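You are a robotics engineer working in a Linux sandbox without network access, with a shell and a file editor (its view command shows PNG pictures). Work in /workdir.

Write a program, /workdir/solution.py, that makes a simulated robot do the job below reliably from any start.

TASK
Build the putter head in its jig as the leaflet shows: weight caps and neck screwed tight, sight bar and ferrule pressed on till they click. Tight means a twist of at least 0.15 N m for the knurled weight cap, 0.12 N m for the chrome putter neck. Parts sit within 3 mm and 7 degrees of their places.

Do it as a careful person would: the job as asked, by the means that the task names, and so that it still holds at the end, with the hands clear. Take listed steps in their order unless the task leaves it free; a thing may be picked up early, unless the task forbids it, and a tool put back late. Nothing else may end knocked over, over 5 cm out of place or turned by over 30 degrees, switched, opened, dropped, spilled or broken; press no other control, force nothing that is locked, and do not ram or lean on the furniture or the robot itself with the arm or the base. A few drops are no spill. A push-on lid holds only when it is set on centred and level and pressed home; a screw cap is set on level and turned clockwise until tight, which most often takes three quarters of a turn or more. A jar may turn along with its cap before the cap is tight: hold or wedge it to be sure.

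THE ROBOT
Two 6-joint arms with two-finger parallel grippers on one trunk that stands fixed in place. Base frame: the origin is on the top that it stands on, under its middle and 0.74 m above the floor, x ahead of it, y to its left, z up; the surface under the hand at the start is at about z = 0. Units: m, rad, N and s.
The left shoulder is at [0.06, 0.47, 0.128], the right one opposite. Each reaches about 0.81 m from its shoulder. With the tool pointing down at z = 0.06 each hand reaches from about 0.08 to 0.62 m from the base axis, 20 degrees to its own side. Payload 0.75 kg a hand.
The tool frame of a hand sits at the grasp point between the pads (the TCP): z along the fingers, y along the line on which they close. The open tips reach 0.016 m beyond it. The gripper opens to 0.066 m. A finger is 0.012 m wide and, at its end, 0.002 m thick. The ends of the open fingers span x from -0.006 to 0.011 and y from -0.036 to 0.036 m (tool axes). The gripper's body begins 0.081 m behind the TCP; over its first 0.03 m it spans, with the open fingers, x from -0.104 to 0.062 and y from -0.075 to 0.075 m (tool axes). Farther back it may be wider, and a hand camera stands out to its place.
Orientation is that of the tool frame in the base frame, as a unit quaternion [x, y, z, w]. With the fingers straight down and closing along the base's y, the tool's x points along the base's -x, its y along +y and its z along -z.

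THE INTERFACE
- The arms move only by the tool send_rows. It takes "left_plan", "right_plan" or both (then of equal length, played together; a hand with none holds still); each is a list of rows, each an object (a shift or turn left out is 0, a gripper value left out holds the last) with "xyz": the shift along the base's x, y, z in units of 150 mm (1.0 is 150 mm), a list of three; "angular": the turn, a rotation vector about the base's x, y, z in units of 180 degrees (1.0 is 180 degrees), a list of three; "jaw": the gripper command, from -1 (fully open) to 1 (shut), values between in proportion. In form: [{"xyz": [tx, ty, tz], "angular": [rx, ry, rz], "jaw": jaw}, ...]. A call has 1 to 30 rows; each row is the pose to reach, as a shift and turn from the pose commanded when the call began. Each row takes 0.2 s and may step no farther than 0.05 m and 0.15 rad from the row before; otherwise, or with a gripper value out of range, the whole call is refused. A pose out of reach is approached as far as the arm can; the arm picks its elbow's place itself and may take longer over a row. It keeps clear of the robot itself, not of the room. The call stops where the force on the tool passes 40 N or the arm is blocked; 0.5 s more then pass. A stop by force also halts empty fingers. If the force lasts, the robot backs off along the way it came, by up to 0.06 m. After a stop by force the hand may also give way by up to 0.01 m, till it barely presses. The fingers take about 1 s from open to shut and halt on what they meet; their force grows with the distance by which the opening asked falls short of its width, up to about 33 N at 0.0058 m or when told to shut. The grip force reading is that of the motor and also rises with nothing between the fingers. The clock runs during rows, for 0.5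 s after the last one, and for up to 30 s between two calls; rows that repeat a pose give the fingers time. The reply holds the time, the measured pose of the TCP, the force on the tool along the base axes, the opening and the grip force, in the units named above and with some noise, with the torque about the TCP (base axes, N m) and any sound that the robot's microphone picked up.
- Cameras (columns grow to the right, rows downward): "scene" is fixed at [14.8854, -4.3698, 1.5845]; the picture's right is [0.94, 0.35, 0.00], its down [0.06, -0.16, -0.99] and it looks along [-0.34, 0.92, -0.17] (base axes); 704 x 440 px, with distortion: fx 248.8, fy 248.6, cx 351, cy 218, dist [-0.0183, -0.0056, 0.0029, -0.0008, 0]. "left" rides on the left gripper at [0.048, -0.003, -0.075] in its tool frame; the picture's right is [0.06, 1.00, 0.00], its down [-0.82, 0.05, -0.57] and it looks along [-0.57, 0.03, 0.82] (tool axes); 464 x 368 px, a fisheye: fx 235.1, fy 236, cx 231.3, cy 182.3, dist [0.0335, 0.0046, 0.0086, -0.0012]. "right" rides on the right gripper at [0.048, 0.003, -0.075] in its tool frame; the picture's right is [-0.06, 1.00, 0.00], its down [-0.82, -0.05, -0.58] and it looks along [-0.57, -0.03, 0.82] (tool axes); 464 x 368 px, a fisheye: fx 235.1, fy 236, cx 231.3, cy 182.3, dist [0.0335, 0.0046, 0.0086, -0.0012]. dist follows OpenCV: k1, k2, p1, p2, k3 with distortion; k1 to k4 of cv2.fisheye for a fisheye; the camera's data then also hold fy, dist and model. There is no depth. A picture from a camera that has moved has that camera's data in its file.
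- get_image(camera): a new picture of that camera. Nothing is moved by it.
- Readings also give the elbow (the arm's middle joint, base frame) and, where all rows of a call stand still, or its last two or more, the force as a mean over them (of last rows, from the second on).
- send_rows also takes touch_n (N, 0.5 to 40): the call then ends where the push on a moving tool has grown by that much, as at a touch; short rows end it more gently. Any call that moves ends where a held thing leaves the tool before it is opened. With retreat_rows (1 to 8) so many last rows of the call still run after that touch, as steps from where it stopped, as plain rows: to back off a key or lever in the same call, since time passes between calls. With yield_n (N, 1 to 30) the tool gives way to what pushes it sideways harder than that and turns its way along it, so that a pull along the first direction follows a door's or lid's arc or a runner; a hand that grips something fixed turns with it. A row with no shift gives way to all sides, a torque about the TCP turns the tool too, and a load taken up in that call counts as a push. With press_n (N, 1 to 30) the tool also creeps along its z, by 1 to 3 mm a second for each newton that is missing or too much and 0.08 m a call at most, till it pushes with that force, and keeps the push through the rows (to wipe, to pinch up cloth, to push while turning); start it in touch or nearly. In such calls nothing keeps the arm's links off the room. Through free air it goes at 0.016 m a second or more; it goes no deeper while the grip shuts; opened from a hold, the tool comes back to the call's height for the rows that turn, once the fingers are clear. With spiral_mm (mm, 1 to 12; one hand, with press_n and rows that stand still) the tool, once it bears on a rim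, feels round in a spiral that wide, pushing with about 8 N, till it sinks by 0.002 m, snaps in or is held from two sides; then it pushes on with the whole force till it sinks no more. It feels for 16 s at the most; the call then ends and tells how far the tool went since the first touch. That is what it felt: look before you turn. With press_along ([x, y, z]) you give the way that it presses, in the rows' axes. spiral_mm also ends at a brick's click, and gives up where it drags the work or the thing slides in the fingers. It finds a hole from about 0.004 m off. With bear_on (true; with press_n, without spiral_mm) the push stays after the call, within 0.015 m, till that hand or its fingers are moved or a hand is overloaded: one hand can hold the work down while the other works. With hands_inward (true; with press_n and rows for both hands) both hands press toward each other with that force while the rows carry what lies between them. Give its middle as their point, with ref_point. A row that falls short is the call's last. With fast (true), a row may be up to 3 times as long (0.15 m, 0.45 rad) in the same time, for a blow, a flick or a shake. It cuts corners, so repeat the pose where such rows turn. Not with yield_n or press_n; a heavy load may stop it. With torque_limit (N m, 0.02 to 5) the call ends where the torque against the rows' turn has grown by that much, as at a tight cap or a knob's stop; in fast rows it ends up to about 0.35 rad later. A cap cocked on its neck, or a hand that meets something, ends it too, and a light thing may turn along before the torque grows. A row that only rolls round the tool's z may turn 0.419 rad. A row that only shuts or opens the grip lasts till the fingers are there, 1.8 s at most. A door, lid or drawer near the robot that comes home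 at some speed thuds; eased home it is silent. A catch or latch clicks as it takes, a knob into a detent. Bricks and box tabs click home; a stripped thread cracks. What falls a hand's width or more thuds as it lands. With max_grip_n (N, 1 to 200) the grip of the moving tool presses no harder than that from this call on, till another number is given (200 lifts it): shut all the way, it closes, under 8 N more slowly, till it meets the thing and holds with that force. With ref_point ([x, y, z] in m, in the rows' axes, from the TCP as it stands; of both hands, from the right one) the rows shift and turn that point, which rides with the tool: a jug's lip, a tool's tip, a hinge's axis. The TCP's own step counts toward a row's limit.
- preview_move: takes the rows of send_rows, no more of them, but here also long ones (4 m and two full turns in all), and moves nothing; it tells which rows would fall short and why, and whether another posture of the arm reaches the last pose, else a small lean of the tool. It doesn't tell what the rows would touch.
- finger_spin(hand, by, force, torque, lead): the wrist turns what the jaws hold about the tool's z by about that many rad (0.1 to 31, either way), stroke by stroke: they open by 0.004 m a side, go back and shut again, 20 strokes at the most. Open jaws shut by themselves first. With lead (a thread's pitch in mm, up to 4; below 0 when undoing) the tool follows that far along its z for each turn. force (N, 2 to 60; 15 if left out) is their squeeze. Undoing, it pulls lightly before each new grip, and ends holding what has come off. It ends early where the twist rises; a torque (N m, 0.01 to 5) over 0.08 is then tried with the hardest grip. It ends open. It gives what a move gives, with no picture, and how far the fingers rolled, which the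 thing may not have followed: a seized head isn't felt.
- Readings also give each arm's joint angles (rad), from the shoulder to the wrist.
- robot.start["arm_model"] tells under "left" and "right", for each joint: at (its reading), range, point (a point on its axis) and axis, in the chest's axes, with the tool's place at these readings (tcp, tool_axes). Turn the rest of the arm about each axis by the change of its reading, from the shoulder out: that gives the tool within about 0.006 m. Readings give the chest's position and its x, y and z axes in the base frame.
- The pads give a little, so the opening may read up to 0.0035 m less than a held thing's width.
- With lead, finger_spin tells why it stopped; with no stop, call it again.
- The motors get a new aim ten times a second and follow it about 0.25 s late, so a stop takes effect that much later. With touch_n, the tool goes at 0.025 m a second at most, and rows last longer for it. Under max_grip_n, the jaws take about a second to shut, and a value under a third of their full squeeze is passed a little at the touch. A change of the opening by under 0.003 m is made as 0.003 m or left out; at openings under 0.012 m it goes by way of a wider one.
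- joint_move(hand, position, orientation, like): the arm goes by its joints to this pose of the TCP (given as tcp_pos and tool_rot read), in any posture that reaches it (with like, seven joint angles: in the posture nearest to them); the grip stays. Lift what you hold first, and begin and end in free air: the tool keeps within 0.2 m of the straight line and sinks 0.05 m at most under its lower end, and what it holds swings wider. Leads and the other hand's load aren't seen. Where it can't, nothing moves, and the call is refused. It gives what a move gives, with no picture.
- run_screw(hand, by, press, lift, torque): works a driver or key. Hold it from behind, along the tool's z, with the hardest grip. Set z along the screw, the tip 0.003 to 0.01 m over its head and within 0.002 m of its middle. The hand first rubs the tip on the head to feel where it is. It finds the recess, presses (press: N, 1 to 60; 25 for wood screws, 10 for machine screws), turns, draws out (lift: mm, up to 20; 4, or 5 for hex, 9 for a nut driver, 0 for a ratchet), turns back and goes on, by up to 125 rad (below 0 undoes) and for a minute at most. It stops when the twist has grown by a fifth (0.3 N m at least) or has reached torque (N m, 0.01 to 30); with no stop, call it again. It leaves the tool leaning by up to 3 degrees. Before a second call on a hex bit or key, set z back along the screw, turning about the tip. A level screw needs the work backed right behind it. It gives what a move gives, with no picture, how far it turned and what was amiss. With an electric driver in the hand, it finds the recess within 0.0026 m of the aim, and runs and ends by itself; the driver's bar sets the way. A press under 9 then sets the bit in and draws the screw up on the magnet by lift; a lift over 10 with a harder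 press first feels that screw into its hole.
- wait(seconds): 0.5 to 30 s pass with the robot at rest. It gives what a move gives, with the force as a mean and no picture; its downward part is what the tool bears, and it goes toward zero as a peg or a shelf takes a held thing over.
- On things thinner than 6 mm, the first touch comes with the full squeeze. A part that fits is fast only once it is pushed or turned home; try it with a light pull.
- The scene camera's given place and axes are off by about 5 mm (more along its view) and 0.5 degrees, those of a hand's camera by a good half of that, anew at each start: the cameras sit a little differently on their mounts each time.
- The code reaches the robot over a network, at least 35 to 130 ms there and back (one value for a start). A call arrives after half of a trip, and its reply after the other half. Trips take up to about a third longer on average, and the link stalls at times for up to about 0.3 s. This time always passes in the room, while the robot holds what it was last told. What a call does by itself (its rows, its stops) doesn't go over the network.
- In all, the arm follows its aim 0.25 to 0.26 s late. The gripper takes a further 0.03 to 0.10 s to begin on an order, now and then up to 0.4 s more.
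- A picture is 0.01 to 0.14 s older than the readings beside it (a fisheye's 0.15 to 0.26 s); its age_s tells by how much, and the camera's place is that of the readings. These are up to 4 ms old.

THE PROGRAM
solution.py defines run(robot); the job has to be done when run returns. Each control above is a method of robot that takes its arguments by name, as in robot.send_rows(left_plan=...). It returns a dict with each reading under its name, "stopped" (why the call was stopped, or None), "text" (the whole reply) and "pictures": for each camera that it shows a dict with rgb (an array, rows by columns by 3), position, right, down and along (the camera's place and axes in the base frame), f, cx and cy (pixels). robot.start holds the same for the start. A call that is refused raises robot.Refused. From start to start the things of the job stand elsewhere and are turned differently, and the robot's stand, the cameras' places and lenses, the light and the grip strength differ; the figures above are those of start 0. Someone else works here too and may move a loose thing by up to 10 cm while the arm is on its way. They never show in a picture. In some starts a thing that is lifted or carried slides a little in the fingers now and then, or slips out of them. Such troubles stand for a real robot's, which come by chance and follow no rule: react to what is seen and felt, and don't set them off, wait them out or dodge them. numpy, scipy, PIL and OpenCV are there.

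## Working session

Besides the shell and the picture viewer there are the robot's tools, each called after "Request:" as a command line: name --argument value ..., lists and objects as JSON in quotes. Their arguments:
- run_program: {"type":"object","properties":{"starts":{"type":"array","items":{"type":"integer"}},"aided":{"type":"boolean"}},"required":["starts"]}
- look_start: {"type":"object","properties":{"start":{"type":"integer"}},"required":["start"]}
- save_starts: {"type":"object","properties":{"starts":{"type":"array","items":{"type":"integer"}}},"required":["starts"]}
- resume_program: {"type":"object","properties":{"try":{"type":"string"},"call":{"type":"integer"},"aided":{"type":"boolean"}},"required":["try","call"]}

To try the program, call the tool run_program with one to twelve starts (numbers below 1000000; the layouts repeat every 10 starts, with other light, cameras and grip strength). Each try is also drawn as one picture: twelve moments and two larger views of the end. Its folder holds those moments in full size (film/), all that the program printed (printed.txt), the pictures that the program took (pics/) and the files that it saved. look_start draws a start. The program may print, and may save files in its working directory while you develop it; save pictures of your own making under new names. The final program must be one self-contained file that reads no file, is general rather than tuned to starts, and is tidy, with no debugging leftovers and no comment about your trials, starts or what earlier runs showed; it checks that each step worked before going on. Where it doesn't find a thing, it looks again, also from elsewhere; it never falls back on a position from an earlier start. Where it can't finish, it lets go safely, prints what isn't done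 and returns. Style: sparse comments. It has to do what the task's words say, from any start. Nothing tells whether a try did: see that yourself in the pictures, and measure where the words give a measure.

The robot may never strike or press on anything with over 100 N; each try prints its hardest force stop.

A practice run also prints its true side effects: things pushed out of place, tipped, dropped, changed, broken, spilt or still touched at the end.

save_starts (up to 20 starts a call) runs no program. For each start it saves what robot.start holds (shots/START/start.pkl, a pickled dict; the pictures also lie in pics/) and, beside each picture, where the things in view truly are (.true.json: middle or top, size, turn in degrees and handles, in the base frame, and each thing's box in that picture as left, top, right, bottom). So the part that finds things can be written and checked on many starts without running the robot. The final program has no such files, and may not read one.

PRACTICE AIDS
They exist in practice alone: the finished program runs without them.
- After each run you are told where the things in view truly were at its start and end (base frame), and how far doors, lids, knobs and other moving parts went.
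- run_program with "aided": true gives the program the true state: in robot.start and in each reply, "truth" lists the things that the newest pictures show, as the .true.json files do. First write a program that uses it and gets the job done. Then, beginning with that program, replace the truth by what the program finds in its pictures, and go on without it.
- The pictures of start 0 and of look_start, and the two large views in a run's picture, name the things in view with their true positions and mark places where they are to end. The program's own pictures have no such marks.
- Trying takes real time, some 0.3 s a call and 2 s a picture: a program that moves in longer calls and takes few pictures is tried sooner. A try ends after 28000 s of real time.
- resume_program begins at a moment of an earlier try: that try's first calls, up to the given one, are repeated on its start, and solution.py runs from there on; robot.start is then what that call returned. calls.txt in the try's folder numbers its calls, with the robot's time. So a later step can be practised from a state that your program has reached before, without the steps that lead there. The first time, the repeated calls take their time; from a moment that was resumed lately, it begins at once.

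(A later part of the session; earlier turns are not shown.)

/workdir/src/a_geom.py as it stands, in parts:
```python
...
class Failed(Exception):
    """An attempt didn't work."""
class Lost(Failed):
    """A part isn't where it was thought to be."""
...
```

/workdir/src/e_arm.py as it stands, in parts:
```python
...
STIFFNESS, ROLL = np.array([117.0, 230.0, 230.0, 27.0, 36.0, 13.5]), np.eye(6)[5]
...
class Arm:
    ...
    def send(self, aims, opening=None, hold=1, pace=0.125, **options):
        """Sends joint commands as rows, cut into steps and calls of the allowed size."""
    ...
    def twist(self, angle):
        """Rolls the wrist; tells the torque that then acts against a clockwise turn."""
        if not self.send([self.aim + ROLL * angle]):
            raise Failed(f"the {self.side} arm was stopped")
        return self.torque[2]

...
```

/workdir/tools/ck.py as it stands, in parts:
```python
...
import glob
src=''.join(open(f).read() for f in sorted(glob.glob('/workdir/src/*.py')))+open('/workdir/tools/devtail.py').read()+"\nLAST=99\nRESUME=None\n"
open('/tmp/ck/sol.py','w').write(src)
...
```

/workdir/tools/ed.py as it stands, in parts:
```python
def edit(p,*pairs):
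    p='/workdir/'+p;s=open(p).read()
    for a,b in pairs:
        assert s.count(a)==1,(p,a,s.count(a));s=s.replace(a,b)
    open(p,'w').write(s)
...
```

Request:
run_program --starts '[300,301,302,303,304,305,306,307,308,309,310,320]'

```text
start 300: the program ran to its end; ended at 1519 s after 935 calls; force stops 0; side effects: none; picture: runs/026_start300/film.png
truly, at the start (base frame, m): black putter frame middle [0.368, -0.303, 0.018], turned 102.0 degrees; orange face insert middle [0.379, -0.513, 0.02], turned 65.0 degrees; blue damper block middle [0.355, 0.103, 0.015], turned 65.0 degrees; brass weight ring middle [0.448, 0.02, 0.012], turned 65.0 degrees; red weight ring middle [0.5, 0.128, 0.012], turned 65.0 degrees; brass weight ring middle [0.474, 0.074, 0.012], turned 65.0 degrees; red weight ring middle [0.526, 0.182, 0.012], turned 65.0 degrees; white crown plate middle [0.301, -0.478, 0.02], turned 65.0 degrees; knurled weight cap middle [0.394, 0.045, 0.014], turned 65.0 degrees; knurled weight cap middle [0.42, 0.1, 0.014], turned 65.0 degrees; red sight bar middle [0.4, 0.198, 0.013], turned 155.0 degrees; chrome putter neck middle [0.446, 0.154, 0.039], turned 65.0 degrees; black ferrule middle [0.471, 0.208, 0.016], turned 65.0 degrees; leaflet middle [0.166, -0.152, 0.133], turned 92.0 degrees; wooden peg board middle [0.435, 0.126, 0.008], turned 65.0 degrees; wooden plate rest middle [0.31, -0.482, 0.008], turned 65.0 degrees
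truly, at the end (base frame, m): black putter frame middle [0.365, -0.12, 0.032], turned 89.0 degrees; orange face insert middle [0.411, -0.121, 0.029], turned 89.0 degrees; brass weight ring middle [0.332, -0.158, 0.022], turned 21.0 degrees; red weight ring middle [0.333, -0.159, 0.03], turned 90.0 degrees; brass weight ring middle [0.333, -0.081, 0.022], turned -22.0 degrees; red weight ring middle [0.333, -0.081, 0.03], turned 18.0 degrees; white crown plate middle [0.364, -0.12, 0.038], turned 89.0 degrees; knurled weight cap middle [0.333, -0.081, 0.04], turned 24.0 degrees; knurled weight cap middle [0.332, -0.159, 0.04], turned -8.0 degrees; red sight bar middle [0.354, -0.12, 0.045], turned 88.0 degrees; chrome putter neck middle [0.399, -0.076, 0.071], turned 21.0 degrees; black ferrule middle [0.399, -0.076, 0.09], turned -1.0 degrees; wooden plate rest middle [0.313, -0.483, 0.008], turned 65.0 degrees
frame:25 dampe:34 face :32 brass:35 brass:28 red r:33 red r:29 weigh:195 weigh:179 crown:37 sight:27 neck:218 ferru:58 calls 935 pics 99 cpu 62

start 301: the program ran to its end; ended at 1450 s after 923 calls; force stops 0; side effects: none; picture: runs/026_start301/film.png
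truly, at the start (base frame, m): black putter frame middle [0.248, 0.048, 0.018], turned -89.0 degrees; orange face insert middle [0.171, 0.206, 0.02], turned -99.0 degrees; blue damper block middle [0.382, -0.369, 0.015], turned -97.0 degrees; brass weight ring middle [0.267, -0.318, 0.012], turned -97.0 degrees; red weight ring middle [0.252, -0.437, 0.012], turned -97.0 degrees; brass weight ring middle [0.26, -0.378, 0.012], turned -97.0 degrees; red weight ring middle [0.244, -0.497, 0.012], turned -97.0 degrees; white crown plate middle [0.255, 0.193, 0.02], turned -99.0 degrees; knurled weight cap middle [0.327, -0.326, 0.014], turned -97.0 degrees; knurled weight cap middle [0.319, -0.386, 0.014], turned -97.0 degrees; red sight bar middle [0.368, -0.473, 0.013], turned -7.0 degrees; chrome putter neck middle [0.312, -0.445, 0.039], turned -97.0 degrees; black ferrule middle [0.304, -0.505, 0.016], turned -97.0 degrees; wooden peg board middle [0.313, -0.415, 0.008], turned -97.0 degrees; leaflet middle [0.584, -0.231, 0.133], turned -89.0 degrees; wooden plate rest middle [0.245, 0.194, 0.008], turned -99.0 degrees
truly, at the end (base frame, m): black putter frame middle [0.285, -0.13, 0.032], turned -90.0 degrees; orange face insert middle [0.239, -0.129, 0.029], turned -90.0 degrees; blue damper block middle [0.25, -0.13, 0.027], turned -90.0 degrees; red weight ring middle [0.317, -0.092, 0.03], turned -31.0 degrees; brass weight ring middle [0.316, -0.169, 0.022], turned -82.0 degrees; red weight ring middle [0.317, -0.169, 0.03], turned -30.0 degrees; white crown plate middle [0.286, -0.13, 0.038], turned -91.0 degrees; knurled weight cap middle [0.317, -0.169, 0.04], turned -65.0 degrees; knurled weight cap middle [0.317, -0.091, 0.04], turned -66.0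 degrees; red sight bar middle [0.296, -0.13, 0.045], turned -91.0 degrees; chrome putter neck middle [0.251, -0.175, 0.071], turned -32.0 degrees; black ferrule middle [0.251, -0.175, 0.09], turned -31.0 degrees; wooden peg board middle [0.323, -0.374, 0.008], turned -96.0 degrees; wooden plate rest middle [0.243, 0.195, 0.008], turned -99.0 degrees; leaflet middle [0.584, -0.231, 0.133], turned -89.0 degrees
frame:46 dampe:33 face :40 brass:32 brass:33 red r:30 red r:28 weigh:157 weigh:160 crown:73 sight:30 neck:223 ferru:33 calls 923 pics 102 cpu 48

start 302: the program ran to its end; ended at 1323 s after 856 calls; force stops 0; side effects: none; picture: runs/026_start302/film.png
truly, at the start (base frame, m): black putter frame middle [0.178, 0.061, 0.018], turned -97.0 degrees; orange face insert middle [0.115, 0.194, 0.02], turned -63.0 degrees; blue damper block middle [0.334, -0.345, 0.015], turned -77.0 degrees; brass weight ring middle [0.209, -0.339, 0.012], turned -77.0 degrees; red weight ring middle [0.236, -0.455, 0.012], turned -77.0 degrees; brass weight ring middle [0.222, -0.397, 0.012], turned -77.0 degrees; red weight ring middle [0.25, -0.514, 0.012], turned -77.0 degrees; white crown plate middle [0.191, 0.232, 0.02], turned -63.0 degrees; knurled weight cap middle [0.267, -0.325, 0.014], turned -77.0 degrees; knurled weight cap middle [0.281, -0.383, 0.014], turned -77.0 degrees; red sight bar middle [0.357, -0.448, 0.013], turned 13.0 degrees; chrome putter neck middle [0.294, -0.442, 0.039], turned -77.0 degrees; black ferrule middle [0.308, -0.5, 0.016], turned -77.0 degrees; wooden peg board middle [0.285, -0.413, 0.008], turned -77.0 degrees; wooden plate rest middle [0.182, 0.228, 0.008], turned -63.0 degrees; leaflet middle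 [0.519, -0.218, 0.133], turned -88.0 degrees
truly, at the end (base frame, m): black putter frame middle [0.235, -0.13, 0.032], turned -90.0 degrees; orange face insert middle [0.189, -0.131, 0.029], turned -90.0 degrees; blue damper block middle [0.201, -0.131, 0.027], turned -89.0 degrees; brass weight ring middle [0.267, -0.091, 0.022], turned -50.0 degrees; red weight ring middle [0.268, -0.091, 0.03], turned -31.0 degrees; red weight ring middle [0.268, -0.169, 0.03], turned -7.0 degrees; white crown plate middle [0.237, -0.13, 0.038], turned -90.0 degrees; knurled weight cap middle [0.267, -0.169, 0.04], turned -64.0 degrees; knurled weight cap middle [0.267, -0.091, 0.04], turned -36.0 degrees; red sight bar middle [0.247, -0.13, 0.045], turned -90.0 degrees; chrome putter neck middle [0.201, -0.175, 0.071], turned -40.0 degrees; black ferrule middle [0.201, -0.175, 0.09], turned -6.0 degrees; wooden peg board middle [0.285, -0.413, 0.008], turned -77.0 degrees; leaflet middle [0.519, -0.218, 0.133], turned -88.0 degrees; wooden plate rest middle [0.18, 0.227, 0.008], turned -63.0 degrees
frame:33 dampe:37 face :46 brass:32 brass:24 red r:26 red r:26 weigh:162 weigh:152 crown:71 sight:28 neck:184 ferru:29 calls 856 pics 97 cpu 42

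start 303: the program ran to its end; ended at 1388 s after 924 calls; force stops 0; side effects: none; picture: runs/026_start303/film.png
truly, at the start (base frame, m): black putter frame middle [0.318, 0.06, 0.018], turned -94.0 degrees; orange face insert middle [0.104, 0.215, 0.02], turned -87.0 degrees; blue damper block middle [0.376, -0.306, 0.015], turned -90.0 degrees; brass weight ring middle [0.256, -0.271, 0.012], turned -90.0 degrees; red weight ring middle [0.257, -0.391, 0.012], turned -90.0 degrees; brass weight ring middle [0.257, -0.331, 0.012], turned -90.0 degrees; red weight ring middle [0.257, -0.451, 0.012], turned -90.0 degrees; white crown plate middle [0.189, 0.22, 0.02], turned -87.0 degrees; knurled weight cap middle [0.316, -0.271, 0.014], turned -90.0 degrees; knurled weight cap middle [0.317, -0.331, 0.014], turned -90.0 degrees; red sight bar middle [0.377, -0.411, 0.013], turned 0.0 degrees; chrome putter neck middle [0.317, -0.391, 0.039], turned -90.0 degrees; black ferrule middle [0.317, -0.451, 0.016], turned -90.0 degrees; wooden peg board middle [0.314, -0.361, 0.008], turned -90.0 degrees; wooden plate rest middle [0.179, 0.22, 0.008], turned -87.0 degrees
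truly, at the end (base frame, m): black putter frame middle [0.285, -0.13, 0.032], turned -90.0 degrees; orange face insert middle [0.239, -0.13, 0.029], turned -90.0 degrees; blue damper block middle [0.251, -0.13, 0.027], turned -90.0 degrees; red weight ring middle [0.317, -0.091, 0.03], turned -56.0 degrees; white crown plate middle [0.286, -0.13, 0.038], turned -89.0 degrees; knurled weight cap middle [0.317, -0.17, 0.04], turned -56.0 degrees; knurled weight cap middle [0.317, -0.092, 0.04], turned -54.0 degrees; red sight bar middle [0.296, -0.129, 0.045], turned -89.0 degrees; chrome putter neck middle [0.251, -0.175, 0.071], turned -36.0 degrees; black ferrule middle [0.251, -0.175, 0.09], turned -29.0 degrees; wooden peg board middle [0.314, -0.362, 0.008], turned -90.0 degrees; wooden plate rest middle [0.179, 0.219, 0.008], turned -87.0 degrees
frame:26 dampe:36 face :66 brass:33 brass:25 red r:24 red r:31 weigh:160 weigh:169 crown:66 sight:38 neck:203 ferru:42 calls 924 pics 99 cpu 44

start 304: the program ran to its end; ended at 1374 s after 889 calls; force stops 0; side effects: none; picture: runs/026_start304/film.png
truly, at the start (base frame, m): black putter frame middle [0.303, 0.06, 0.018], turned -89.0 degrees; orange face insert middle [0.122, 0.216, 0.02], turned -89.0 degrees; blue damper block middle [0.309, -0.32, 0.015], turned -88.0 degrees; brass weight ring middle [0.188, -0.289, 0.012], turned -88.0 degrees; red weight ring middle [0.192, -0.409, 0.012], turned -88.0 degrees; brass weight ring middle [0.19, -0.349, 0.012], turned -88.0 degrees; red weight ring middle [0.194, -0.469, 0.012], turned -88.0 degrees; white crown plate middle [0.207, 0.217, 0.02], turned -89.0 degrees; knurled weight cap middle [0.248, -0.287, 0.014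], turned -88.0 degrees; knurled weight cap middle [0.25, -0.347, 0.014], turned -88.0 degrees; red sight bar middle [0.313, -0.425, 0.013], turned 2.0 degrees; chrome putter neck middle [0.252, -0.407, 0.039], turned -88.0 degrees; black ferrule middle [0.254, -0.467, 0.016], turned -88.0 degrees; wooden peg board middle [0.248, -0.377, 0.008], turned -88.0 degrees; wooden plate rest middle [0.197, 0.217, 0.008], turned -89.0 degrees
truly, at the end (base frame, m): black putter frame middle [0.285, -0.13, 0.032], turned -90.0 degrees; orange face insert middle [0.24, -0.13, 0.029], turned -90.0 degrees; blue damper block middle [0.251, -0.129, 0.027], turned -90.0 degrees; brass weight ring middle [0.317, -0.09, 0.022], turned -98.0 degrees; red weight ring middle [0.318, -0.09, 0.03], turned -53.0 degrees; brass weight ring middle [0.317, -0.169, 0.022], turned -82.0 degrees; red weight ring middle [0.317, -0.168, 0.03], turned -31.0 degrees; white crown plate middle [0.286, -0.13, 0.038], turned -91.0 degrees; knurled weight cap middle [0.317, -0.169, 0.04], turned -63.0 degrees; knurled weight cap middle [0.317, -0.091, 0.04], turned -65.0 degrees; red sight bar middle [0.296, -0.13, 0.045], turned -91.0 degrees; chrome putter neck middle [0.251, -0.175, 0.071], turned -41.0 degrees; black ferrule middle [0.251, -0.175, 0.09], turned -32.0 degrees; wooden peg board middle [0.25, -0.376, 0.008], turned -88.0 degrees; wooden plate rest middle [0.197, 0.216, 0.008], turned -89.0 degrees
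frame:28 dampe:33 face :32 brass:28 brass:43 red r:31 red r:26 weigh:178 weigh:176 crown:61 sight:33 neck:183 ferru:32 calls 889 pics 103 cpu 44

start 305: the program ran to its end; ended at 1268 s after 860 calls; force stops 0; side effects: none; picture: runs/026_start305/film.png
truly, at the start (base frame, m): black putter frame middle [0.14, 0.005, 0.018], turned -122.0 degrees; orange face insert middle [0.285, 0.12, 0.02], turned -80.0 degrees; blue damper block middle [0.349, -0.32, 0.015], turned -91.0 degrees; brass weight ring middle [0.229, -0.283, 0.012], turned -91.0 degrees; red weight ring middle [0.228, -0.403, 0.012], turned -91.0 degrees; brass weight ring middle [0.228, -0.343, 0.012], turned -91.0 degrees; red weight ring middle [0.227, -0.463, 0.012], turned -91.0 degrees; white crown plate middle [0.369, 0.135, 0.02], turned -80.0 degrees; knurled weight cap middle [0.289, -0.284, 0.014], turned -91.0 degrees; knurled weight cap middle [0.288, -0.344, 0.014], turned -91.0 degrees; red sight bar middle [0.347, -0.425, 0.013], turned -1.0 degrees; chrome putter neck middle [0.288, -0.404, 0.039], turned -91.0 degrees; black ferrule middle [0.287, -0.464, 0.016], turned -91.0 degrees; wooden peg board middle [0.285, -0.374, 0.008], turned -91.0 degrees; leaflet middle [0.544, -0.203, 0.133], turned -103.0 degrees; wooden plate rest middle [0.359, 0.133, 0.008], turned -80.0 degrees
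truly, at the end (base frame, m): black putter frame middle [0.285, -0.13, 0.032], turned -90.0 degrees; orange face insert middle [0.239, -0.13, 0.029], turned -90.0 degrees; red weight ring middle [0.317, -0.091, 0.03], turned -52.0 degrees; red weight ring middle [0.317, -0.17, 0.03], turned -31.0 degrees; white crown plate middle [0.286, -0.13, 0.038], turned -91.0 degrees; knurled weight cap middle [0.317, -0.17, 0.04], turned -69.0 degrees; knurled weight cap middle [0.317, -0.092, 0.04], turned -53.0 degrees; red sight bar middle [0.296, -0.131, 0.045], turned -91.0 degrees; chrome putter neck middle [0.251, -0.175, 0.071], turned -44.0 degrees; black ferrule middle [0.251, -0.175, 0.09], turned -30.0 degrees; wooden peg board middle [0.288, -0.374, 0.008], turned -91.0 degrees; leaflet middle [0.544, -0.203, 0.133], turned -103.0 degrees
frame:24 dampe:37 face :35 brass:28 brass:30 red r:46 red r:31 weigh:158 weigh:166 crown:58 sight:30 neck:182 ferru:30 calls 860 pics 98 cpu 43

start 306: the program ran to its end; ended at 1280 s after 886 calls; force stops 0; side effects: none; picture: runs/026_start306/film.png
truly, at the start (base frame, m): black putter frame middle [0.166, 0.026, 0.018], turned -75.0 degrees; orange face insert middle [0.138, 0.183, 0.02], turned -81.0 degrees; blue damper block middle [0.367, -0.302, 0.015], turned -84.0 degrees; brass weight ring middle [0.244, -0.28, 0.012], turned -84.0 degrees; red weight ring middle [0.256, -0.399, 0.012], turned -84.0 degrees; brass weight ring middle [0.25, -0.339, 0.012], turned -84.0 degrees; red weight ring middle [0.262, -0.459, 0.012], turned -84.0 degrees; white crown plate middle [0.222, 0.197, 0.02], turned -81.0 degrees; knurled weight cap middle [0.304, -0.274, 0.014], turned -84.0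 degrees; knurled weight cap middle [0.31, -0.333, 0.014], turned -84.0 degrees; red sight bar middle [0.378, -0.407, 0.013], turned 6.0 degrees; chrome putter neck middle [0.316, -0.393, 0.039], turned -84.0 degrees; black ferrule middle [0.322, -0.453, 0.016], turned -84.0 degrees; wooden peg board middle [0.31, -0.363, 0.008], turned -84.0 degrees; leaflet middle [0.549, -0.235, 0.133], turned -95.0 degrees; wooden plate rest middle [0.212, 0.195, 0.008], turned -81.0 degrees
truly, at the end (base frame, m): black putter frame middle [0.285, -0.13, 0.032], turned -91.0 degrees; orange face insert middle [0.239, -0.129, 0.029], turned -91.0 degrees; blue damper block middle [0.251, -0.13, 0.027], turned -90.0 degrees; brass weight ring middle [0.317, -0.091, 0.022], turned -52.0 degrees; red weight ring middle [0.317, -0.091, 0.03], turned -31.0 degrees; brass weight ring middle [0.317, -0.169, 0.022], turned -82.0 degrees; red weight ring middle [0.317, -0.169, 0.03], turned -31.0 degrees; white crown plate middle [0.287, -0.13, 0.038], turned -91.0 degrees; knurled weight cap middle [0.317, -0.169, 0.04], turned -56.0 degrees; knurled weight cap middle [0.317, -0.091, 0.04], turned -73.0 degrees; red sight bar middle [0.296, -0.13, 0.045], turned -91.0 degrees; chrome putter neck middle [0.251, -0.175, 0.071], turned -41.0 degrees; black ferrule middle [0.251, -0.175, 0.09], turned -31.0 degrees; wooden peg board middle [0.311, -0.364, 0.008], turned -84.0 degrees; leaflet middle [0.549, -0.235, 0.133], turned -95.0 degrees; wooden plate rest middle [0.212, 0.195, 0.008], turned -81.0 degrees
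frame:32 dampe:33 face :29 brass:31 brass:27 red r:25 red r:31 weigh:160 weigh:201 crown:57 sight:32 neck:188 ferru:35 calls 886 pics 100 cpu 42

start 307: the program ran to its end; ended at 1392 s after 926 calls; force stops 0; side effects: none; picture: runs/026_start307/film.png
truly, at the start (base frame, m): black putter frame middle [0.29, 0.063, 0.018], turned -89.0 degrees; orange face insert middle [0.147, 0.223, 0.02], turned -92.0 degrees; blue damper block middle [0.382, -0.306, 0.015], turned -76.0 degrees; brass weight ring middle [0.257, -0.3, 0.012], turned -76.0 degrees; red weight ring middle [0.285, -0.417, 0.012], turned -76.0 degrees; brass weight ring middle [0.271, -0.358, 0.012], turned -76.0 degrees; red weight ring middle [0.299, -0.475, 0.012], turned -76.0 degrees; white crown plate middle [0.232, 0.219, 0.02], turned -92.0 degrees; knurled weight cap middle [0.315, -0.286, 0.014], turned -76.0 degrees; knurled weight cap middle [0.329, -0.344, 0.014], turned -76.0 degrees; red sight bar middle [0.406, -0.408, 0.013], turned 14.0 degrees; chrome putter neck middle [0.343, -0.403, 0.039], turned -76.0 degrees; black ferrule middle [0.357, -0.461, 0.016], turned -76.0 degrees; wooden peg board middle [0.334, -0.374, 0.008], turned -76.0 degrees; wooden plate rest middle [0.222, 0.219, 0.008], turned -92.0 degrees; leaflet middle [0.565, -0.168, 0.133], turned -91.0 degrees
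truly, at the end (base frame, m): black putter frame middle [0.284, -0.131, 0.032], turned -90.0 degrees; orange face insert middle [0.239, -0.13, 0.029], turned -90.0 degrees; blue damper block middle [0.25, -0.131, 0.027], turned -90.0 degrees; brass weight ring middle [0.316, -0.091, 0.022], turned -59.0 degrees; red weight ring middle [0.316, -0.092, 0.03], turned -30.0 degrees; brass weight ring middle [0.317, -0.169, 0.022], turned -85.0 degrees; red weight ring middle [0.317, -0.17, 0.03], turned -6.0 degrees; white crown plate middle [0.286, -0.131, 0.038], turned -90.0 degrees; knurled weight cap middle [0.316, -0.17, 0.04], turned -63.0 degrees; knurled weight cap middle [0.316, -0.092, 0.04], turned -25.0 degrees; red sight bar middle [0.296, -0.131, 0.045], turned -90.0 degrees; chrome putter neck middle [0.25, -0.176, 0.071], turned -40.0 degrees; black ferrule middle [0.25, -0.176, 0.09], turned -30.0 degrees; wooden peg board middle [0.334, -0.374, 0.008], turned -77.0 degrees; wooden plate rest middle [0.223, 0.219, 0.008], turned -92.0 degrees
frame:27 dampe:32 face :32 brass:33 brass:31 red r:28 red r:31 weigh:164 weigh:174 crown:119 sight:29 neck:183 ferru:38 calls 926 pics 111 cpu 52

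start 308: the program ran to its end; ended at 1306 s after 893 calls; force stops 0; side effects: none; picture: runs/026_start308/film.png
truly, at the start (base frame, m): black putter frame middle [0.305, 0.06, 0.018], turned -85.0 degrees; orange face insert middle [0.137, 0.249, 0.02], turned -103.0 degrees; blue damper block middle [0.327, -0.313, 0.015], turned -73.0 degrees; brass weight ring middle [0.202, -0.315, 0.012], turned -73.0 degrees; red weight ring middle [0.237, -0.43, 0.012], turned -73.0 degrees; brass weight ring middle [0.22, -0.372, 0.012], turned -73.0 degrees; red weight ring middle [0.255, -0.487, 0.012], turned -73.0 degrees; white crown plate middle [0.22, 0.23, 0.02], turned -103.0 degrees; knurled weight cap middle [0.26, -0.297, 0.014], turned -73.0 degrees; knurled weight cap middle [0.277, -0.355, 0.014], turned -73.0 degrees; red sight bar middle [0.358, -0.414, 0.013], turned 17.0 degrees; chrome putter neck middle [0.295, -0.412, 0.039], turned -73.0 degrees; black ferrule middle [0.312, -0.47, 0.016], turned -73.0 degrees; wooden peg board middle [0.284, -0.384, 0.008], turned -73.0 degrees; wooden plate rest middle [0.21, 0.232, 0.008], turned -103.0 degrees; leaflet middle [0.548, -0.195, 0.133], turned -89.0 degrees
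truly, at the end (base frame, m): black putter frame middle [0.285, -0.13, 0.032], turned -90.0 degrees; orange face insert middle [0.24, -0.129, 0.029], turned -90.0 degrees; blue damper block middle [0.251, -0.129, 0.027], turned -90.0 degrees; red weight ring middle [0.317, -0.091, 0.03], turned -31.0 degrees; brass weight ring middle [0.317, -0.169, 0.022], turned -61.0 degrees; red weight ring middle [0.317, -0.168, 0.03], turned -8.0 degrees; white crown plate middle [0.286, -0.13, 0.038], turned -91.0 degrees; knurled weight cap middle [0.317, -0.169, 0.04], turned -56.0 degrees; knurled weight cap middle [0.317, -0.091, 0.04], turned -35.0 degrees; red sight bar middle [0.296, -0.13, 0.045], turned -90.0 degrees; chrome putter neck middle [0.251, -0.175, 0.071], turned -41.0 degrees; black ferrule middle [0.251, -0.175, 0.09], turned -8.0 degrees; wooden peg board middle [0.284, -0.384, 0.008], turned -73.0 degrees; wooden plate rest middle [0.21, 0.232, 0.008], turned -103.0 degrees; leaflet middle [0.548, -0.195, 0.133], turned -89.0 degrees
frame:26 dampe:30 face :50 brass:34 brass:28 red r:32 red r:28 weigh:150 weigh:173 crown:68 sight:36 neck:180 ferru:52 calls 893 pics 99 cpu 42

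start 309: the program ran to its end; ended at 1256 s after 829 calls; force stops 0; side effects: none; picture: runs/026_start309/film.png
truly, at the start (base frame, m): black putter frame middle [0.157, 0.023, 0.018], turned -73.0 degrees; orange face insert middle [0.329, 0.079, 0.02], turned -54.0 degrees; blue damper block middle [0.331, -0.345, 0.015], turned -95.0 degrees; brass weight ring middle [0.215, -0.299, 0.012], turned -95.0 degrees; red weight ring middle [0.204, -0.418, 0.012], turned -95.0 degrees; brass weight ring middle [0.21, -0.358, 0.012], turned -95.0 degrees; red weight ring middle [0.199, -0.478, 0.012], turned -95.0 degrees; white crown plate middle [0.397, 0.129, 0.02], turned -54.0 degrees; knurled weight cap middle [0.275, -0.304, 0.014], turned -95.0 degrees; knurled weight cap middle [0.269, -0.364, 0.014], turned -95.0 degrees; red sight bar middle [0.322, -0.449, 0.013], turned -5.0 degrees; chrome putter neck middle [0.264, -0.424, 0.039], turned -95.0 degrees; black ferrule middle [0.258, -0.483, 0.016], turned -95.0 degrees; wooden peg board middle [0.264, -0.394, 0.008], turned -95.0 degrees; leaflet middle [0.535, -0.234, 0.133], turned -97.0 degrees; wooden plate rest middle [0.389, 0.123, 0.008], turned -54.0 degrees
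truly, at the end (base frame, m): black putter frame middle [0.285, -0.13, 0.032], turned -91.0 degrees; orange face insert middle [0.239, -0.129, 0.029], turned -91.0 degrees; blue damper block middle [0.251, -0.129, 0.027], turned -91.0 degrees; brass weight ring middle [0.317, -0.091, 0.022], turned -99.0 degrees; red weight ring middle [0.317, -0.092, 0.03], turned -53.0 degrees; brass weight ring middle [0.317, -0.169, 0.022], turned -130.0 degrees; red weight ring middle [0.317, -0.169, 0.03], turned -32.0 degrees; knurled weight cap middle [0.317, -0.169, 0.04], turned -103.0 degrees; knurled weight cap middle [0.317, -0.091, 0.04], turned -58.0 degrees; red sight bar middle [0.296, -0.129, 0.045], turned -91.0 degrees; chrome putter neck middle [0.251, -0.175, 0.071], turned -41.0 degrees; black ferrule middle [0.251, -0.175, 0.09], turned -31.0 degrees; wooden peg board middle [0.265, -0.394, 0.008], turned -96.0 degrees; leaflet middle [0.535, -0.234, 0.133], turned -97.0 degrees
frame:30 dampe:25 face :32 brass:32 brass:26 red r:24 red r:24 weigh:157 weigh:152 crown:44 sight:35 neck:191 ferru:28 calls 829 pics 100 cpu 62

start 310: the program ran to its end; ended at 1623 s after 1013 calls; force stops 0; side effects: none; picture: runs/026_start310/film.png
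truly, at the start (base frame, m): black putter frame middle [0.368, -0.303, 0.018], turned 102.0 degrees; orange face insert middle [0.379, -0.513, 0.02], turned 65.0 degrees; blue damper block middle [0.355, 0.103, 0.015], turned 65.0 degrees; brass weight ring middle [0.448, 0.02, 0.012], turned 65.0 degrees; red weight ring middle [0.5, 0.128, 0.012], turned 65.0 degrees; brass weight ring middle [0.474, 0.074, 0.012], turned 65.0 degrees; red weight ring middle [0.526, 0.182, 0.012], turned 65.0 degrees; white crown plate middle [0.301, -0.478, 0.02], turned 65.0 degrees; knurled weight cap middle [0.394, 0.045, 0.014], turned 65.0 degrees; knurled weight cap middle [0.42, 0.1, 0.014], turned 65.0 degrees; red sight bar middle [0.4, 0.198, 0.013], turned 155.0 degrees; chrome putter neck middle [0.446, 0.154, 0.039], turned 65.0 degrees; black ferrule middle [0.471, 0.208, 0.016], turned 65.0 degrees; leaflet middle [0.166, -0.152, 0.133], turned 92.0 degrees; wooden peg board middle [0.435, 0.126, 0.008], turned 65.0 degrees; wooden plate rest middle [0.31, -0.482, 0.008], turned 65.0 degrees
truly, at the end (base frame, m): black putter frame middle [0.365, -0.12, 0.032], turned 90.0 degrees; orange face insert middle [0.41, -0.119, 0.029], turned 90.0 degrees; red weight ring middle [0.333, -0.159, 0.03], turned 119.0 degrees; brass weight ring middle [0.332, -0.08, 0.022], turned 7.0 degrees; red weight ring middle [0.333, -0.081, 0.03], turned 56.0 degrees; white crown plate middle [0.364, -0.119, 0.038], turned 90.0 degrees; knurled weight cap middle [0.333, -0.081, 0.04], turned 21.0 degrees; knurled weight cap middle [0.333, -0.159, 0.04], turned 22.0 degrees; red sight bar middle [0.354, -0.119, 0.045], turned 89.0 degrees; chrome putter neck middle [0.399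, -0.075, 0.071], turned 20.0 degrees; black ferrule middle [0.399, -0.075, 0.09], turned 29.0 degrees; wooden plate rest middle [0.312, -0.483, 0.008], turned 66.0 degrees
frame:34 dampe:30 face :30 brass:36 brass:30 red r:31 red r:30 weigh:182 weigh:182 crown:91 sight:45 neck:213 ferru:49 calls 1013 pics 103 cpu 76

start 320: the program ran to its end; ended at 1614 s after 1004 calls; force stops 0; side effects: none; picture: runs/026_start320/film.png
truly, at the start (base frame, m): black putter frame middle [0.368, -0.303, 0.018], turned 102.0 degrees; orange face insert middle [0.379, -0.513, 0.02], turned 65.0 degrees; blue damper block middle [0.355, 0.103, 0.015], turned 65.0 degrees; brass weight ring middle [0.448, 0.02, 0.012], turned 65.0 degrees; red weight ring middle [0.5, 0.128, 0.012], turned 65.0 degrees; brass weight ring middle [0.474, 0.074, 0.012], turned 65.0 degrees; red weight ring middle [0.526, 0.182, 0.012], turned 65.0 degrees; white crown plate middle [0.301, -0.478, 0.02], turned 65.0 degrees; knurled weight cap middle [0.394, 0.045, 0.014], turned 65.0 degrees; knurled weight cap middle [0.42, 0.1, 0.014], turned 65.0 degrees; red sight bar middle [0.4, 0.198, 0.013], turned 155.0 degrees; chrome putter neck middle [0.446, 0.154, 0.039], turned 65.0 degrees; black ferrule middle [0.471, 0.208, 0.016], turned 65.0 degrees; leaflet middle [0.166, -0.152, 0.133], turned 92.0 degrees; wooden peg board middle [0.435, 0.126, 0.008], turned 65.0 degrees; wooden plate rest middle [0.31, -0.482, 0.008], turned 65.0 degrees
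truly, at the end (base frame, m): black putter frame middle [0.365, -0.12, 0.032], turned 90.0 degrees; orange face insert middle [0.411, -0.119, 0.029], turned 90.0 degrees; brass weight ring middle [0.333, -0.158, 0.022], turned 22.0 degrees; red weight ring middle [0.333, -0.158, 0.03], turned 115.0 degrees; brass weight ring middle [0.334, -0.081, 0.022], turned -24.0 degrees; red weight ring middle [0.334, -0.08, 0.03], turned 52.0 degrees; white crown plate middle [0.364, -0.119, 0.038], turned 89.0 degrees; knurled weight cap middle [0.333, -0.081, 0.04], turned 25.0 degrees; knurled weight cap middle [0.333, -0.159, 0.04], turned 25.0 degrees; red sight bar middle [0.354, -0.119, 0.045], turned 88.0 degrees; chrome putter neck middle [0.399, -0.075, 0.071], turned 9.0 degrees; black ferrule middle [0.399, -0.075, 0.09], turned 35.0 degrees; wooden plate rest middle [0.311, -0.482, 0.008], turned 66.0 degrees
frame:29 dampe:29 face :54 brass:35 brass:29 red r:31 red r:54 weigh:195 weigh:182 crown:41 sight:32 neck:239 ferru:48 calls 1004 pics 100 cpu 57
```

```bash
cd /workdir && python3 tools/stats.py 26; for d in runs/026_*; do echo -n "$d: "; grep -E 'TIGHT|SLIP|STEP (7|8|9|11|12) ' $d/notes.txt | awk '{ if ($2=="TIGHT") printf "T%s ", $3; else if ($2=="SLIP") printf "s "; else printf "| " }'; grep -c snap $d/notes.txt; done
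```

```text
frame        locate - - - hold 0.42/0.44/0.64 swing max 0.6 probes [ 0 11]
damper       locate 0.79/0.80/0.83 0.77/0.77/0.80 0.58/0.58/0.62 hold 0.47/0.56/0.68 swing max 1.4 probes [ 0 12]
face insert  locate 0.70/0.74/0.82 0.75/0.76/0.83 0.55/0.59/0.66 hold 0.58/0.63/0.70 swing max 2.0 probes [0 9 1 2]
brass ring   locate 0.51/0.58/0.69 0.55/0.59/0.72 0.40/0.50/0.63 hold 0.46/0.52/0.62 swing max 0.3 probes [ 0 24]
red ring     locate 0.55/0.58/0.69 0.60/0.69/0.76 0.60/0.61/0.68 hold 0.17/0.57/0.64 swing max 0.3 probes [ 0 22  0  2]
weight cap   locate 0.63/0.65/0.69 0.58/0.62/0.68 0.47/0.53/0.64 hold 0.51/0.57/0.64 swing max 0.1 probes [ 0 21]
crown plate  locate 0.71/0.73/0.81 0.66/0.69/0.78 0.65/0.68/0.74 hold 0.50/0.68/0.78 swing max 1.2 probes [0 0 9 1 0 0 0 0 1]
sight bar    locate 0.53/0.59/0.78 0.53/0.57/0.74 0.58/0.60/0.73 hold 0.56/0.63/0.78 swing max 2.2 probes [ 0 11  1]
neck         locate 0.53/0.53/0.61 0.55/0.57/0.60 0.52/0.53/0.61 hold 0.25/0.42/0.59 swing max 2.5 probes [0 9 1 1 1]
ferrule      locate 0.69/0.69/0.81 0.67/0.69/0.82 0.64/0.69/0.74 hold 0.42/0.50/0.66 swing max 0.1 probes [0 9 2]
rolled back z [ 4.66   6.892  8.1   11.26 ]
weight cap tight [0.24  0.257 0.3   0.5  ]
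neck tight [0.2  0.23 0.27 0.35]
1 26_start300 ferrule Lost('the ferrule slipped out of the fingers')
1 26_start301 frame Lost("the fingers don't get round the frame")
2 26_start304 weight cap Failed('the right arm was stopped')
1 26_start306 weight cap Failed('the right arm was stopped')
1 26_start307 crown plate Lost('the crown plate slipped out of the fingers')
runs/026_start300: | T0.28 s T0.29 | T0.30 T0.36 | | T0.32 T0.23 | 2
runs/026_start301: | T0.26 T0.32 | T0.29 T0.27 | | T0.28 T0.27 | 2
runs/026_start302: | T0.28 T0.26 | T0.24 T0.34 | | T0.30 T0.26 | 2
runs/026_start303: | T0.29 T0.31 | T0.27 T0.27 | | T0.23 s T0.20 | 2
runs/026_start304: | T0.36 T0.28 | T0.36 T0.30 | | T0.26 T0.27 | 2
runs/026_start305: | T0.28 T0.30 | T0.24 T0.28 | | T0.34 T0.35 | 2
runs/026_start306: | T0.30 T0.30 | s T0.33 T0.35 | | T0.30 T0.33 | 2
runs/026_start307: | T0.25 T0.36 | s T0.37 T0.25 | | T0.21 T0.30 | 2
runs/026_start308: | T0.28 T0.33 | T0.29 s T0.31 | | T0.28 T0.26 | 2
runs/026_start309: | T0.27 T0.32 | T0.31 T0.31 | | T0.23 T0.32 | 2
runs/026_start310: | T0.35 T0.28 | T0.24 T0.50 | | T0.32 T0.27 | 2
runs/026_start320: | s T0.33 T0.26 | T0.31 T0.32 | | T0.26 s T0.26 | 2
```

```bash
cd /workdir && for s in 304 306; do grep -B9 -A12 "arm was stopped" runs/026_start$s/notes.txt | grep -v orient | cut -c1-170; echo ======; done
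```

```text
#356  steer 5 2 [-0.69 -0.79  0.  ] 0.71 [-0.85  0.25  0.25]
#357 shut 22.70 [-3.5 -4.5  0.6]
#359  twist -2.27 0.18 [-0.08 -0.07  0.3 ] h 4.35 0.72 [ 0.2 -1.9  4.2] 22.70
#360  twist -2.17 0.21 [-0.07 -0.04  0.33] h 4.32 0.78 [-0.9 -2.   2.4] 22.70
#363  twist -2.06 0.00 [ 0.08 -0.03  0.12] h 4.29 1.46 [-1.3 -0.7  1.5] 22.60
#364  twist -1.77 0.18 [-0.09  0.07  0.3 ] h 4.35 3.11 [1.5 0.9 3.9] 21.60
#365  twist -1.66 0.21 [0.07 0.02 0.33] h 4.38 3.45 [ 2.2 -0.6  4.7] 21.40
#368  twist -1.56 0.19 [ 0.1  -0.09  0.31] h 4.17 4.52 [ 2.4 -0.4  1.4] 21.60
#369 REPLY send_rows stopped in row 2 (right hand): the held thing left the tool; the commanded pose is now the measured one | stopped in row 2 (right hand): the held thi
#369 TROUBLE weight cap Failed('the right arm was stopped')
#372 route right 0 17.20 37.20 1 1
#374 locate weight cap 0.48 [0.02 -0.30 0.00 | 0.00 0.00 0.10]
#376 locate weight cap 0.57 [-0.31 0.27 -0.00 | 0.00 -0.00 -0.00]
#380  steer 2 1 [-0.38  0.22  0.  ] -0.41 [-0.14 -0.01  0.23]
#381 shut 21.60 [ 0.8  2.4 -0.6]
#382 locate weight cap 0.56 [0.00 -0.16 -0.00 | 0.00 0.00 0.19]
#382  in hand vs plan [0.40 0.03 -0.21 | -0.11 0.17 -0.18]
#382 roll range [-2.73, 2.67] -0.18
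#384  twist 0.11 0.36 [-0.01  0.21  0.48] h 2.43 0.39 [ 0.6 -1.5  8.4] 21.80
--
#522  twist 2.78 0.02 [-0.03 -0.07  0.12] h 2.25 2.42 [ 0.6 -0.4  4.4] 21.60
#527  steer 3 3 [-1.36 -0.59 -0.  ] 0.23 [-0.62  0.67 -0.09]
#529  rolled back [ 0.23 -1.88  7.47] [-2.1 -2.5 -1.6] [ 0.06 -0.12 -0.07]
#534  steer 5 3 [-0.59  0.24 -0.  ] -0.58 [ 0.39  0.5  -0.4 ]
#535 shut 22.20 [ 1.8  1.4 -0.7]
#537  twist -2.18 0.20 [-0.12  0.1   0.3 ] h 3.39 0.95 [3.4 2.  4.9] 22.20
#538  twist -2.08 0.22 [ 0.05 -0.01  0.32] h 3.55 1.49 [ 0.9 -1.4  2.6] 22.20
#541  twist -1.97 0.00 [ 0.06 -0.02  0.1 ] h 3.46 2.59 [ 2.6 -0.8  3. ] 21.80
#542 REPLY send_rows stopped in row 4 (right hand): the held thing left the tool; the commanded pose is now the measured one | stopped in row 4 (right hand): the held thi
#542 TROUBLE weight cap Failed('the right arm was stopped')
#545 route right 0 17.20 37.20 1 1
#547 locate weight cap 0.50 [-0.19 -0.45 0.00 | 0.00 -0.00 0.01]
#549 locate weight cap 0.58 [-0.11 -0.04 -0.00 | 0.00 -0.00 -0.06]
#554  steer 3 1 [-0.13  0.15 -0.  ] -0.27 [ 0.28  0.05 -0.04]
#555 shut 21.80 [-0.2  0.2  0.8]
#556 locate weight cap 0.63 [-0.18 -0.06 -0.00 | 0.00 0.00 0.10]
#556  in hand vs plan [0.12 0.01 -0.19 | -0.25 -0.15 -0.17]
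#556 roll range [-2.75, 2.8] -0.05
#558  twist 0.23 0.36 [-0.05  0.18  0.46] h 2.37 0.75 [ 0.9 -0.2  6.1] 21.80
======
#514 SLIP 2
#517  steer 1 1 [-1.6  -1.06  0.  ] 0.20 [-0.75  0.45  0.04]
#518  rolled back [ 8.82 -2.56  8.05] [ 0.3  2.6 -0.6] [ 0.06  0.01 -0.07]
#521  steer 3 2 [-0.68  0.39  0.  ] 0.66 [ 0.27 -0.27  0.05]
#522 shut 22.40 [2.5 2.9 0.1]
#524  twist -2.21 0.23 [ 0.01 -0.03  0.33] h 4.88 1.81 [2.7 2.6 1.6] 21.80
#527  twist -2.11 0.22 [0.01 0.09 0.32] h 4.73 1.89 [1.1 1.8 1.9] 21.80
#530  twist -2.01 0.19 [-0.02  0.1   0.29] h 4.72 3.19 [2.6 1.5 1.4] 21.80
#531 REPLY send_rows stopped in row 2 (right hand): the held thing left the tool; the commanded pose is now the measured one | stopped in row 2 (right hand): the held thi
#531 TROUBLE weight cap Failed('the right arm was stopped')
#534 route right 0 17.20 37.20 1 1
#537 locate weight cap 0.46 [0.09 -0.41 -0.00 | 0.00 0.00 0.12]
#539 locate weight cap 0.64 [-0.17 0.05 -0.00 | 0.00 -0.00 0.05]
#544  steer 3 0 [ 0.13 -0.28  0.  ] 1.01 [0.13 0.04 0.3 ]
#545 shut 22.40 [-0.5 -0.4 -0.5]
#546 locate weight cap 0.68 [-0.11 0.35 -0.00 | -0.00 -0.00 0.27]
#546  in hand vs plan [-0.15 -0.18 1.10 | -0.22 -0.11 -0.40]
#546 roll range [-2.76, 2.79] -0.06
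#548  twist 0.22 0.21 [0.13 0.02 0.31] h 3.61 0.62 [-0.3 -1.7  2.2] 21.80
======
```

```bash
cd /workdir && grep -B8 -A14 "get round the frame" runs/026_start301/notes.txt | grep -v rank | cut -c1-170; echo; sed -n '/STEP 9/,/STEP 10/p' runs/026_start310/notes.txt | grep -E 'PROBE|WIGGLE|descended|push|PROUD|hold' | cut -c1-170
```

```text
#4 ways [0.82, 0.59]
#4 orient right jig 0.82 [10.15 5.64 0.29 | -0.37 -2.78 -1.64] global [10.15 5.64 0.29 | -0.37 -2.78 -1.64]
#4 === STEP 0 frame
#4 plan frame (0, 0) right lean 0 w 13.60 True (243.7 47.0 23.1 y1.4 t0.0) (281.4 -132.8 37.1 y0.9 t0.0)
#4 route right 0 4.00 17.90 1 1
#6 orient right frame 0.59 [-1.28 0.86 -1.43 | 0.00 -0.02 -0.36] global [-1.28 0.86 -1.43 | 0.00 -0.02 -0.36]
#8 orient right frame 0.56 [0.14 -0.22 -0.11 | -0.02 0.03 0.02] global [0.10 -0.19 -0.67 | -0.02 0.01 0.02]
#14  steer 4 4 [-1.08  2.09  0.  ] -1.30 [ 1.07 -0.19  0.02]
#14 TROUBLE frame Lost("the fingers don't get round the frame")
#16 route right 0 10.41 30.41 1 1
#18 route right 0 12.87 32.87 1 1
#21 find frame 1.22 (0, 0) (253.2 47.5 0.0 y-88.4 t0.0)
#21 plan frame (0, 0) right lean 0 w 13.60 True (238.5 47.1 23.2 y-178.4 t0.0) (276.4 -132.0 37.1 y-179.2 t0.0)
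#21 route right 0 3.98 17.90 1 1

#629 hold crown plate 0.68 [-0.17 -0.01 0.30 | 0.08 0.83 -0.01] 32.70
#631 hold crown plate 0.70 [-0.02 -0.03 0.01 | 0.07 0.06 0.02] 32.70
#633 hold crown plate 0.71 [-0.02 -0.01 0.03 | 0.06 0.10 0.02] 32.70
#642 PROBE crown plate [0.00 0.00 0.00 | 0.00 0.00 0.00] -> [0.08 0.01 -2.93 | -0.52 0.56 -0.07] [-2.5 -1.9  1.2]
#648 PROBE crown plate [0.13 0.01 -0.00 | 0.00 0.00 0.00] -> [0.15 -0.47 -1.80 | -0.30 0.77 -0.23] [-3.3 -3.5  3.9]
#654 PROBE crown plate [0.88 -0.47 -0.00 | 0.00 -0.00 0.70] -> [0.37 -0.54 -1.66 | 0.08 0.27 0.72] [-3.  -1.4  3.1]
#659 PROBE crown plate [-0.74 -0.54 -0.00 | -0.00 0.00 -0.70] -> [-0.35 -0.61 -1.18 | 0.16 0.20 -0.61] [-2.9 -3.2  1.6]
#662 PROBE crown plate [1.23 -0.60 -0.00 | 0.00 -0.00 1.40] -> [1.38 -0.64 -0.31 | 0.19 -0.23 1.64] [-4.2 -2.8  4.1]
#668 PROBE crown plate [-1.01 -0.64 -0.00 | -0.00 0.00 -1.40] -> [-0.69 -0.46 -0.79 | 0.04 0.08 -1.58] [-2.2 -0.6  3.8]
#682 PROBE crown plate [1.20 -0.01 0.00 | 0.00 0.00 0.00] -> [2.16 0.71 0.44 | -0.15 -0.15 0.02] [-6.5 -7.1  7.2]
#683  WIGGLE (1, 3) [2.00 1.21 0.03 | 0.11 0.11 -0.20] [-5.4 -4.   6.7]
#684  WIGGLE (3, 4.5) [0.55 1.16 -4.43 | -0.32 0.29 -0.06] [-1.  -0.6  2.8]
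#696 PROBE crown plate [0.60 1.16 -0.00 | 0.00 0.00 0.00] -> [0.25 0.62 -2.45 | 0.11 -0.11 0.05] [-4.5 -4.   1.6]
#697 descended crown plate 2.58 [-0.4  0.   6.4]
#698  push 8 1.74 [2.5 3.2 5.5] 32.70
#699  push 13 1.02 [-0.8 -2.   8.9] 32.70
#704 PROUD crown plate 0.73 [0.19 0.13 0.46 | 0.13 -0.10 -0.19]
```

```bash
cd /workdir && python3 - <<'E'
import sys; sys.path.insert(0,'/workdir/tools')
from ed import edit
edit('src/e_arm.py',
("""        if not self.send([self.aim + ROLL * angle]):
            raise Failed(f"the {self.side} arm was stopped")
""","""        if not self.send([self.aim + ROLL * angle]):
            raise Lost("the fingers slide off") if "left the tool" in self.stopped else Failed(f"the {self.side} arm was stopped")
"""))
E
cat tools/x_drop.py tools/dig.py; cat src/a_geom.py | head -40
```

```text
# dev test: drop each part once on its way, then let the normal code recover
BUDGET, SKIP = 2600, True
RNG, DROPPED = [], set()
TUMBLE, ONLY = 0.65, None
real_enter, real_screw, real_find = Job.enter, Job.screw, Cell.find


def enter(job, arm, seat):
    part = arm.held
    if not RNG:
        RNG.append(np.random.default_rng(int(abs(job.robot.start["left_tcp_pos"][0] * 1e4 + job.robot.start["right_tcp_pos"][1] * 1e6))))
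    rng = RNG[0]
    if part in DROPPED or part is job.kit.insert or ONLY and part.name not in ONLY:
        return real_enter(job, arm, seat)
    DROPPED.add(part)
    goal = raised(seat.world(), seat.entry + 0.02) @ inv(part.T)
    path = job.route(arm, arm.angles(arm.reachable(goal)))
    path = path[:rng.integers(2, len(path) + 1)]
    if rng.random() < TUMBLE and part.name not in ("frame", "crown plate"):
        arm.follow(path)
        for _ in range(30):
            a = rng.random() * 2 * np.pi
            axis = part.world()[:3, 0 if part is job.kit.damper else 1] * np.sign(a - np.pi) if part.name not in ROUND else np.array([np.cos(a), np.sin(a), 0])
            T = pose(arm.tool.T[:3, 3] + UP * 0.004 * _, rot(axis * rng.uniform(55, 70) * DEG) @ arm.tool.T[:3, :3])
            q = arm.angles(T)
            if q is not None and q[4] > 0.3 and abs(q[5]) < 2.8 and arm.room(q, WIDEST, job.obstacles(part)).min() > 0.012:
                job.travel(arm, T)
                break
        note("DROP tumbled", part.name, show(part.world()))
        arm.open(min(WIDEST, arm.width + 0.012))
        job.robot.wait(seconds=1)
    else:
        arm.follow(path[:-1])
        note("DROP plain", part.name, show(part.world()))
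        w = min(WIDEST, arm.width + 0.008)
        arm.held = None
        arm.follow(path[-1:], opening=w)
    raise Lost("dropped on purpose")


Job.enter = enter
"""dig.py RUN:START [step ...]: digest of drops and troubles"""
import sys,re,glob
r,s=sys.argv[1].split(':');steps=[int(a) for a in sys.argv[2:]]
step=-1;n=0;last=''
for l in open(glob.glob(f'/workdir/runs/{int(r):03d}_start{s}/notes.txt')[0]):
    l=l.rstrip()
    m=re.search(r'=== STEP (\d+)',l)
    if m: step=int(m[1]);n=0
    if steps and step not in steps: continue
    body=l.split(' ',1)[-1]
    if m: print(l)
    elif body.startswith('DROP'): print(' '.join(l.split()[:3]))
    elif body.startswith('find'): last=l.split()[0]+' find '+re.sub(r'^find \D+','',body);last=re.sub(r' \(-?[\d.]+ -?[\d.]+ -?[\d.]+ y-?[\d.]+',' (',last)
    elif 'truth find' in l: print(last,re.sub(r'.*true \[','[',l.replace('est-true [','err ')).replace('  ',' '))
    elif body.startswith('plan'):
        t=re.search(r'(\(.*?\)) (\w+) lean (\S+) w (\S+) (\w+) \((\S+) (\S+) .*?\) \((\S+) (\S+)',body)
        if t[5]=='False': print(l.split()[0],'plan',t[1],t[2],'lean',t[3],'w',t[4],'to',t[8],t[9])
    elif body.startswith('TROUBLE') and 'purpose' not in l:
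        n+=1
        if n<=5: print(l.split()[0],'T',re.sub(r'.*?(Lost|Failed|Refused)',r'\1',l)[:90])
    elif 'STEP FAILED' in l or 'Error' in l: print(l[:120])
"""Builds the putter head in its jig, guided by fitting part models to the cameras' pictures."""
from itertools import product

import cv2
import numpy as np
from scipy.ndimage import gaussian_filter1d
from scipy.optimize import linprog
from scipy.spatial.transform import Rotation

MM = 1e-3
DEG = np.pi / 180
UP = np.array([0.0, 0.0, 1.0])


class Failed(Exception):
    """An attempt didn't work."""


class Lost(Failed):
    """A part isn't where it was thought to be."""


class Barred(Failed):
    """There is no free way for an arm."""


# ---------------------------------------------------------------- poses

def rot(vec):
    return Rotation.from_rotvec(vec).as_matrix()


def rotvec(R):
    return Rotation.from_matrix(R).as_rotvec()


def orthogonal(R):
    u, _, v = np.linalg.svd(R)
    return u @ v
```

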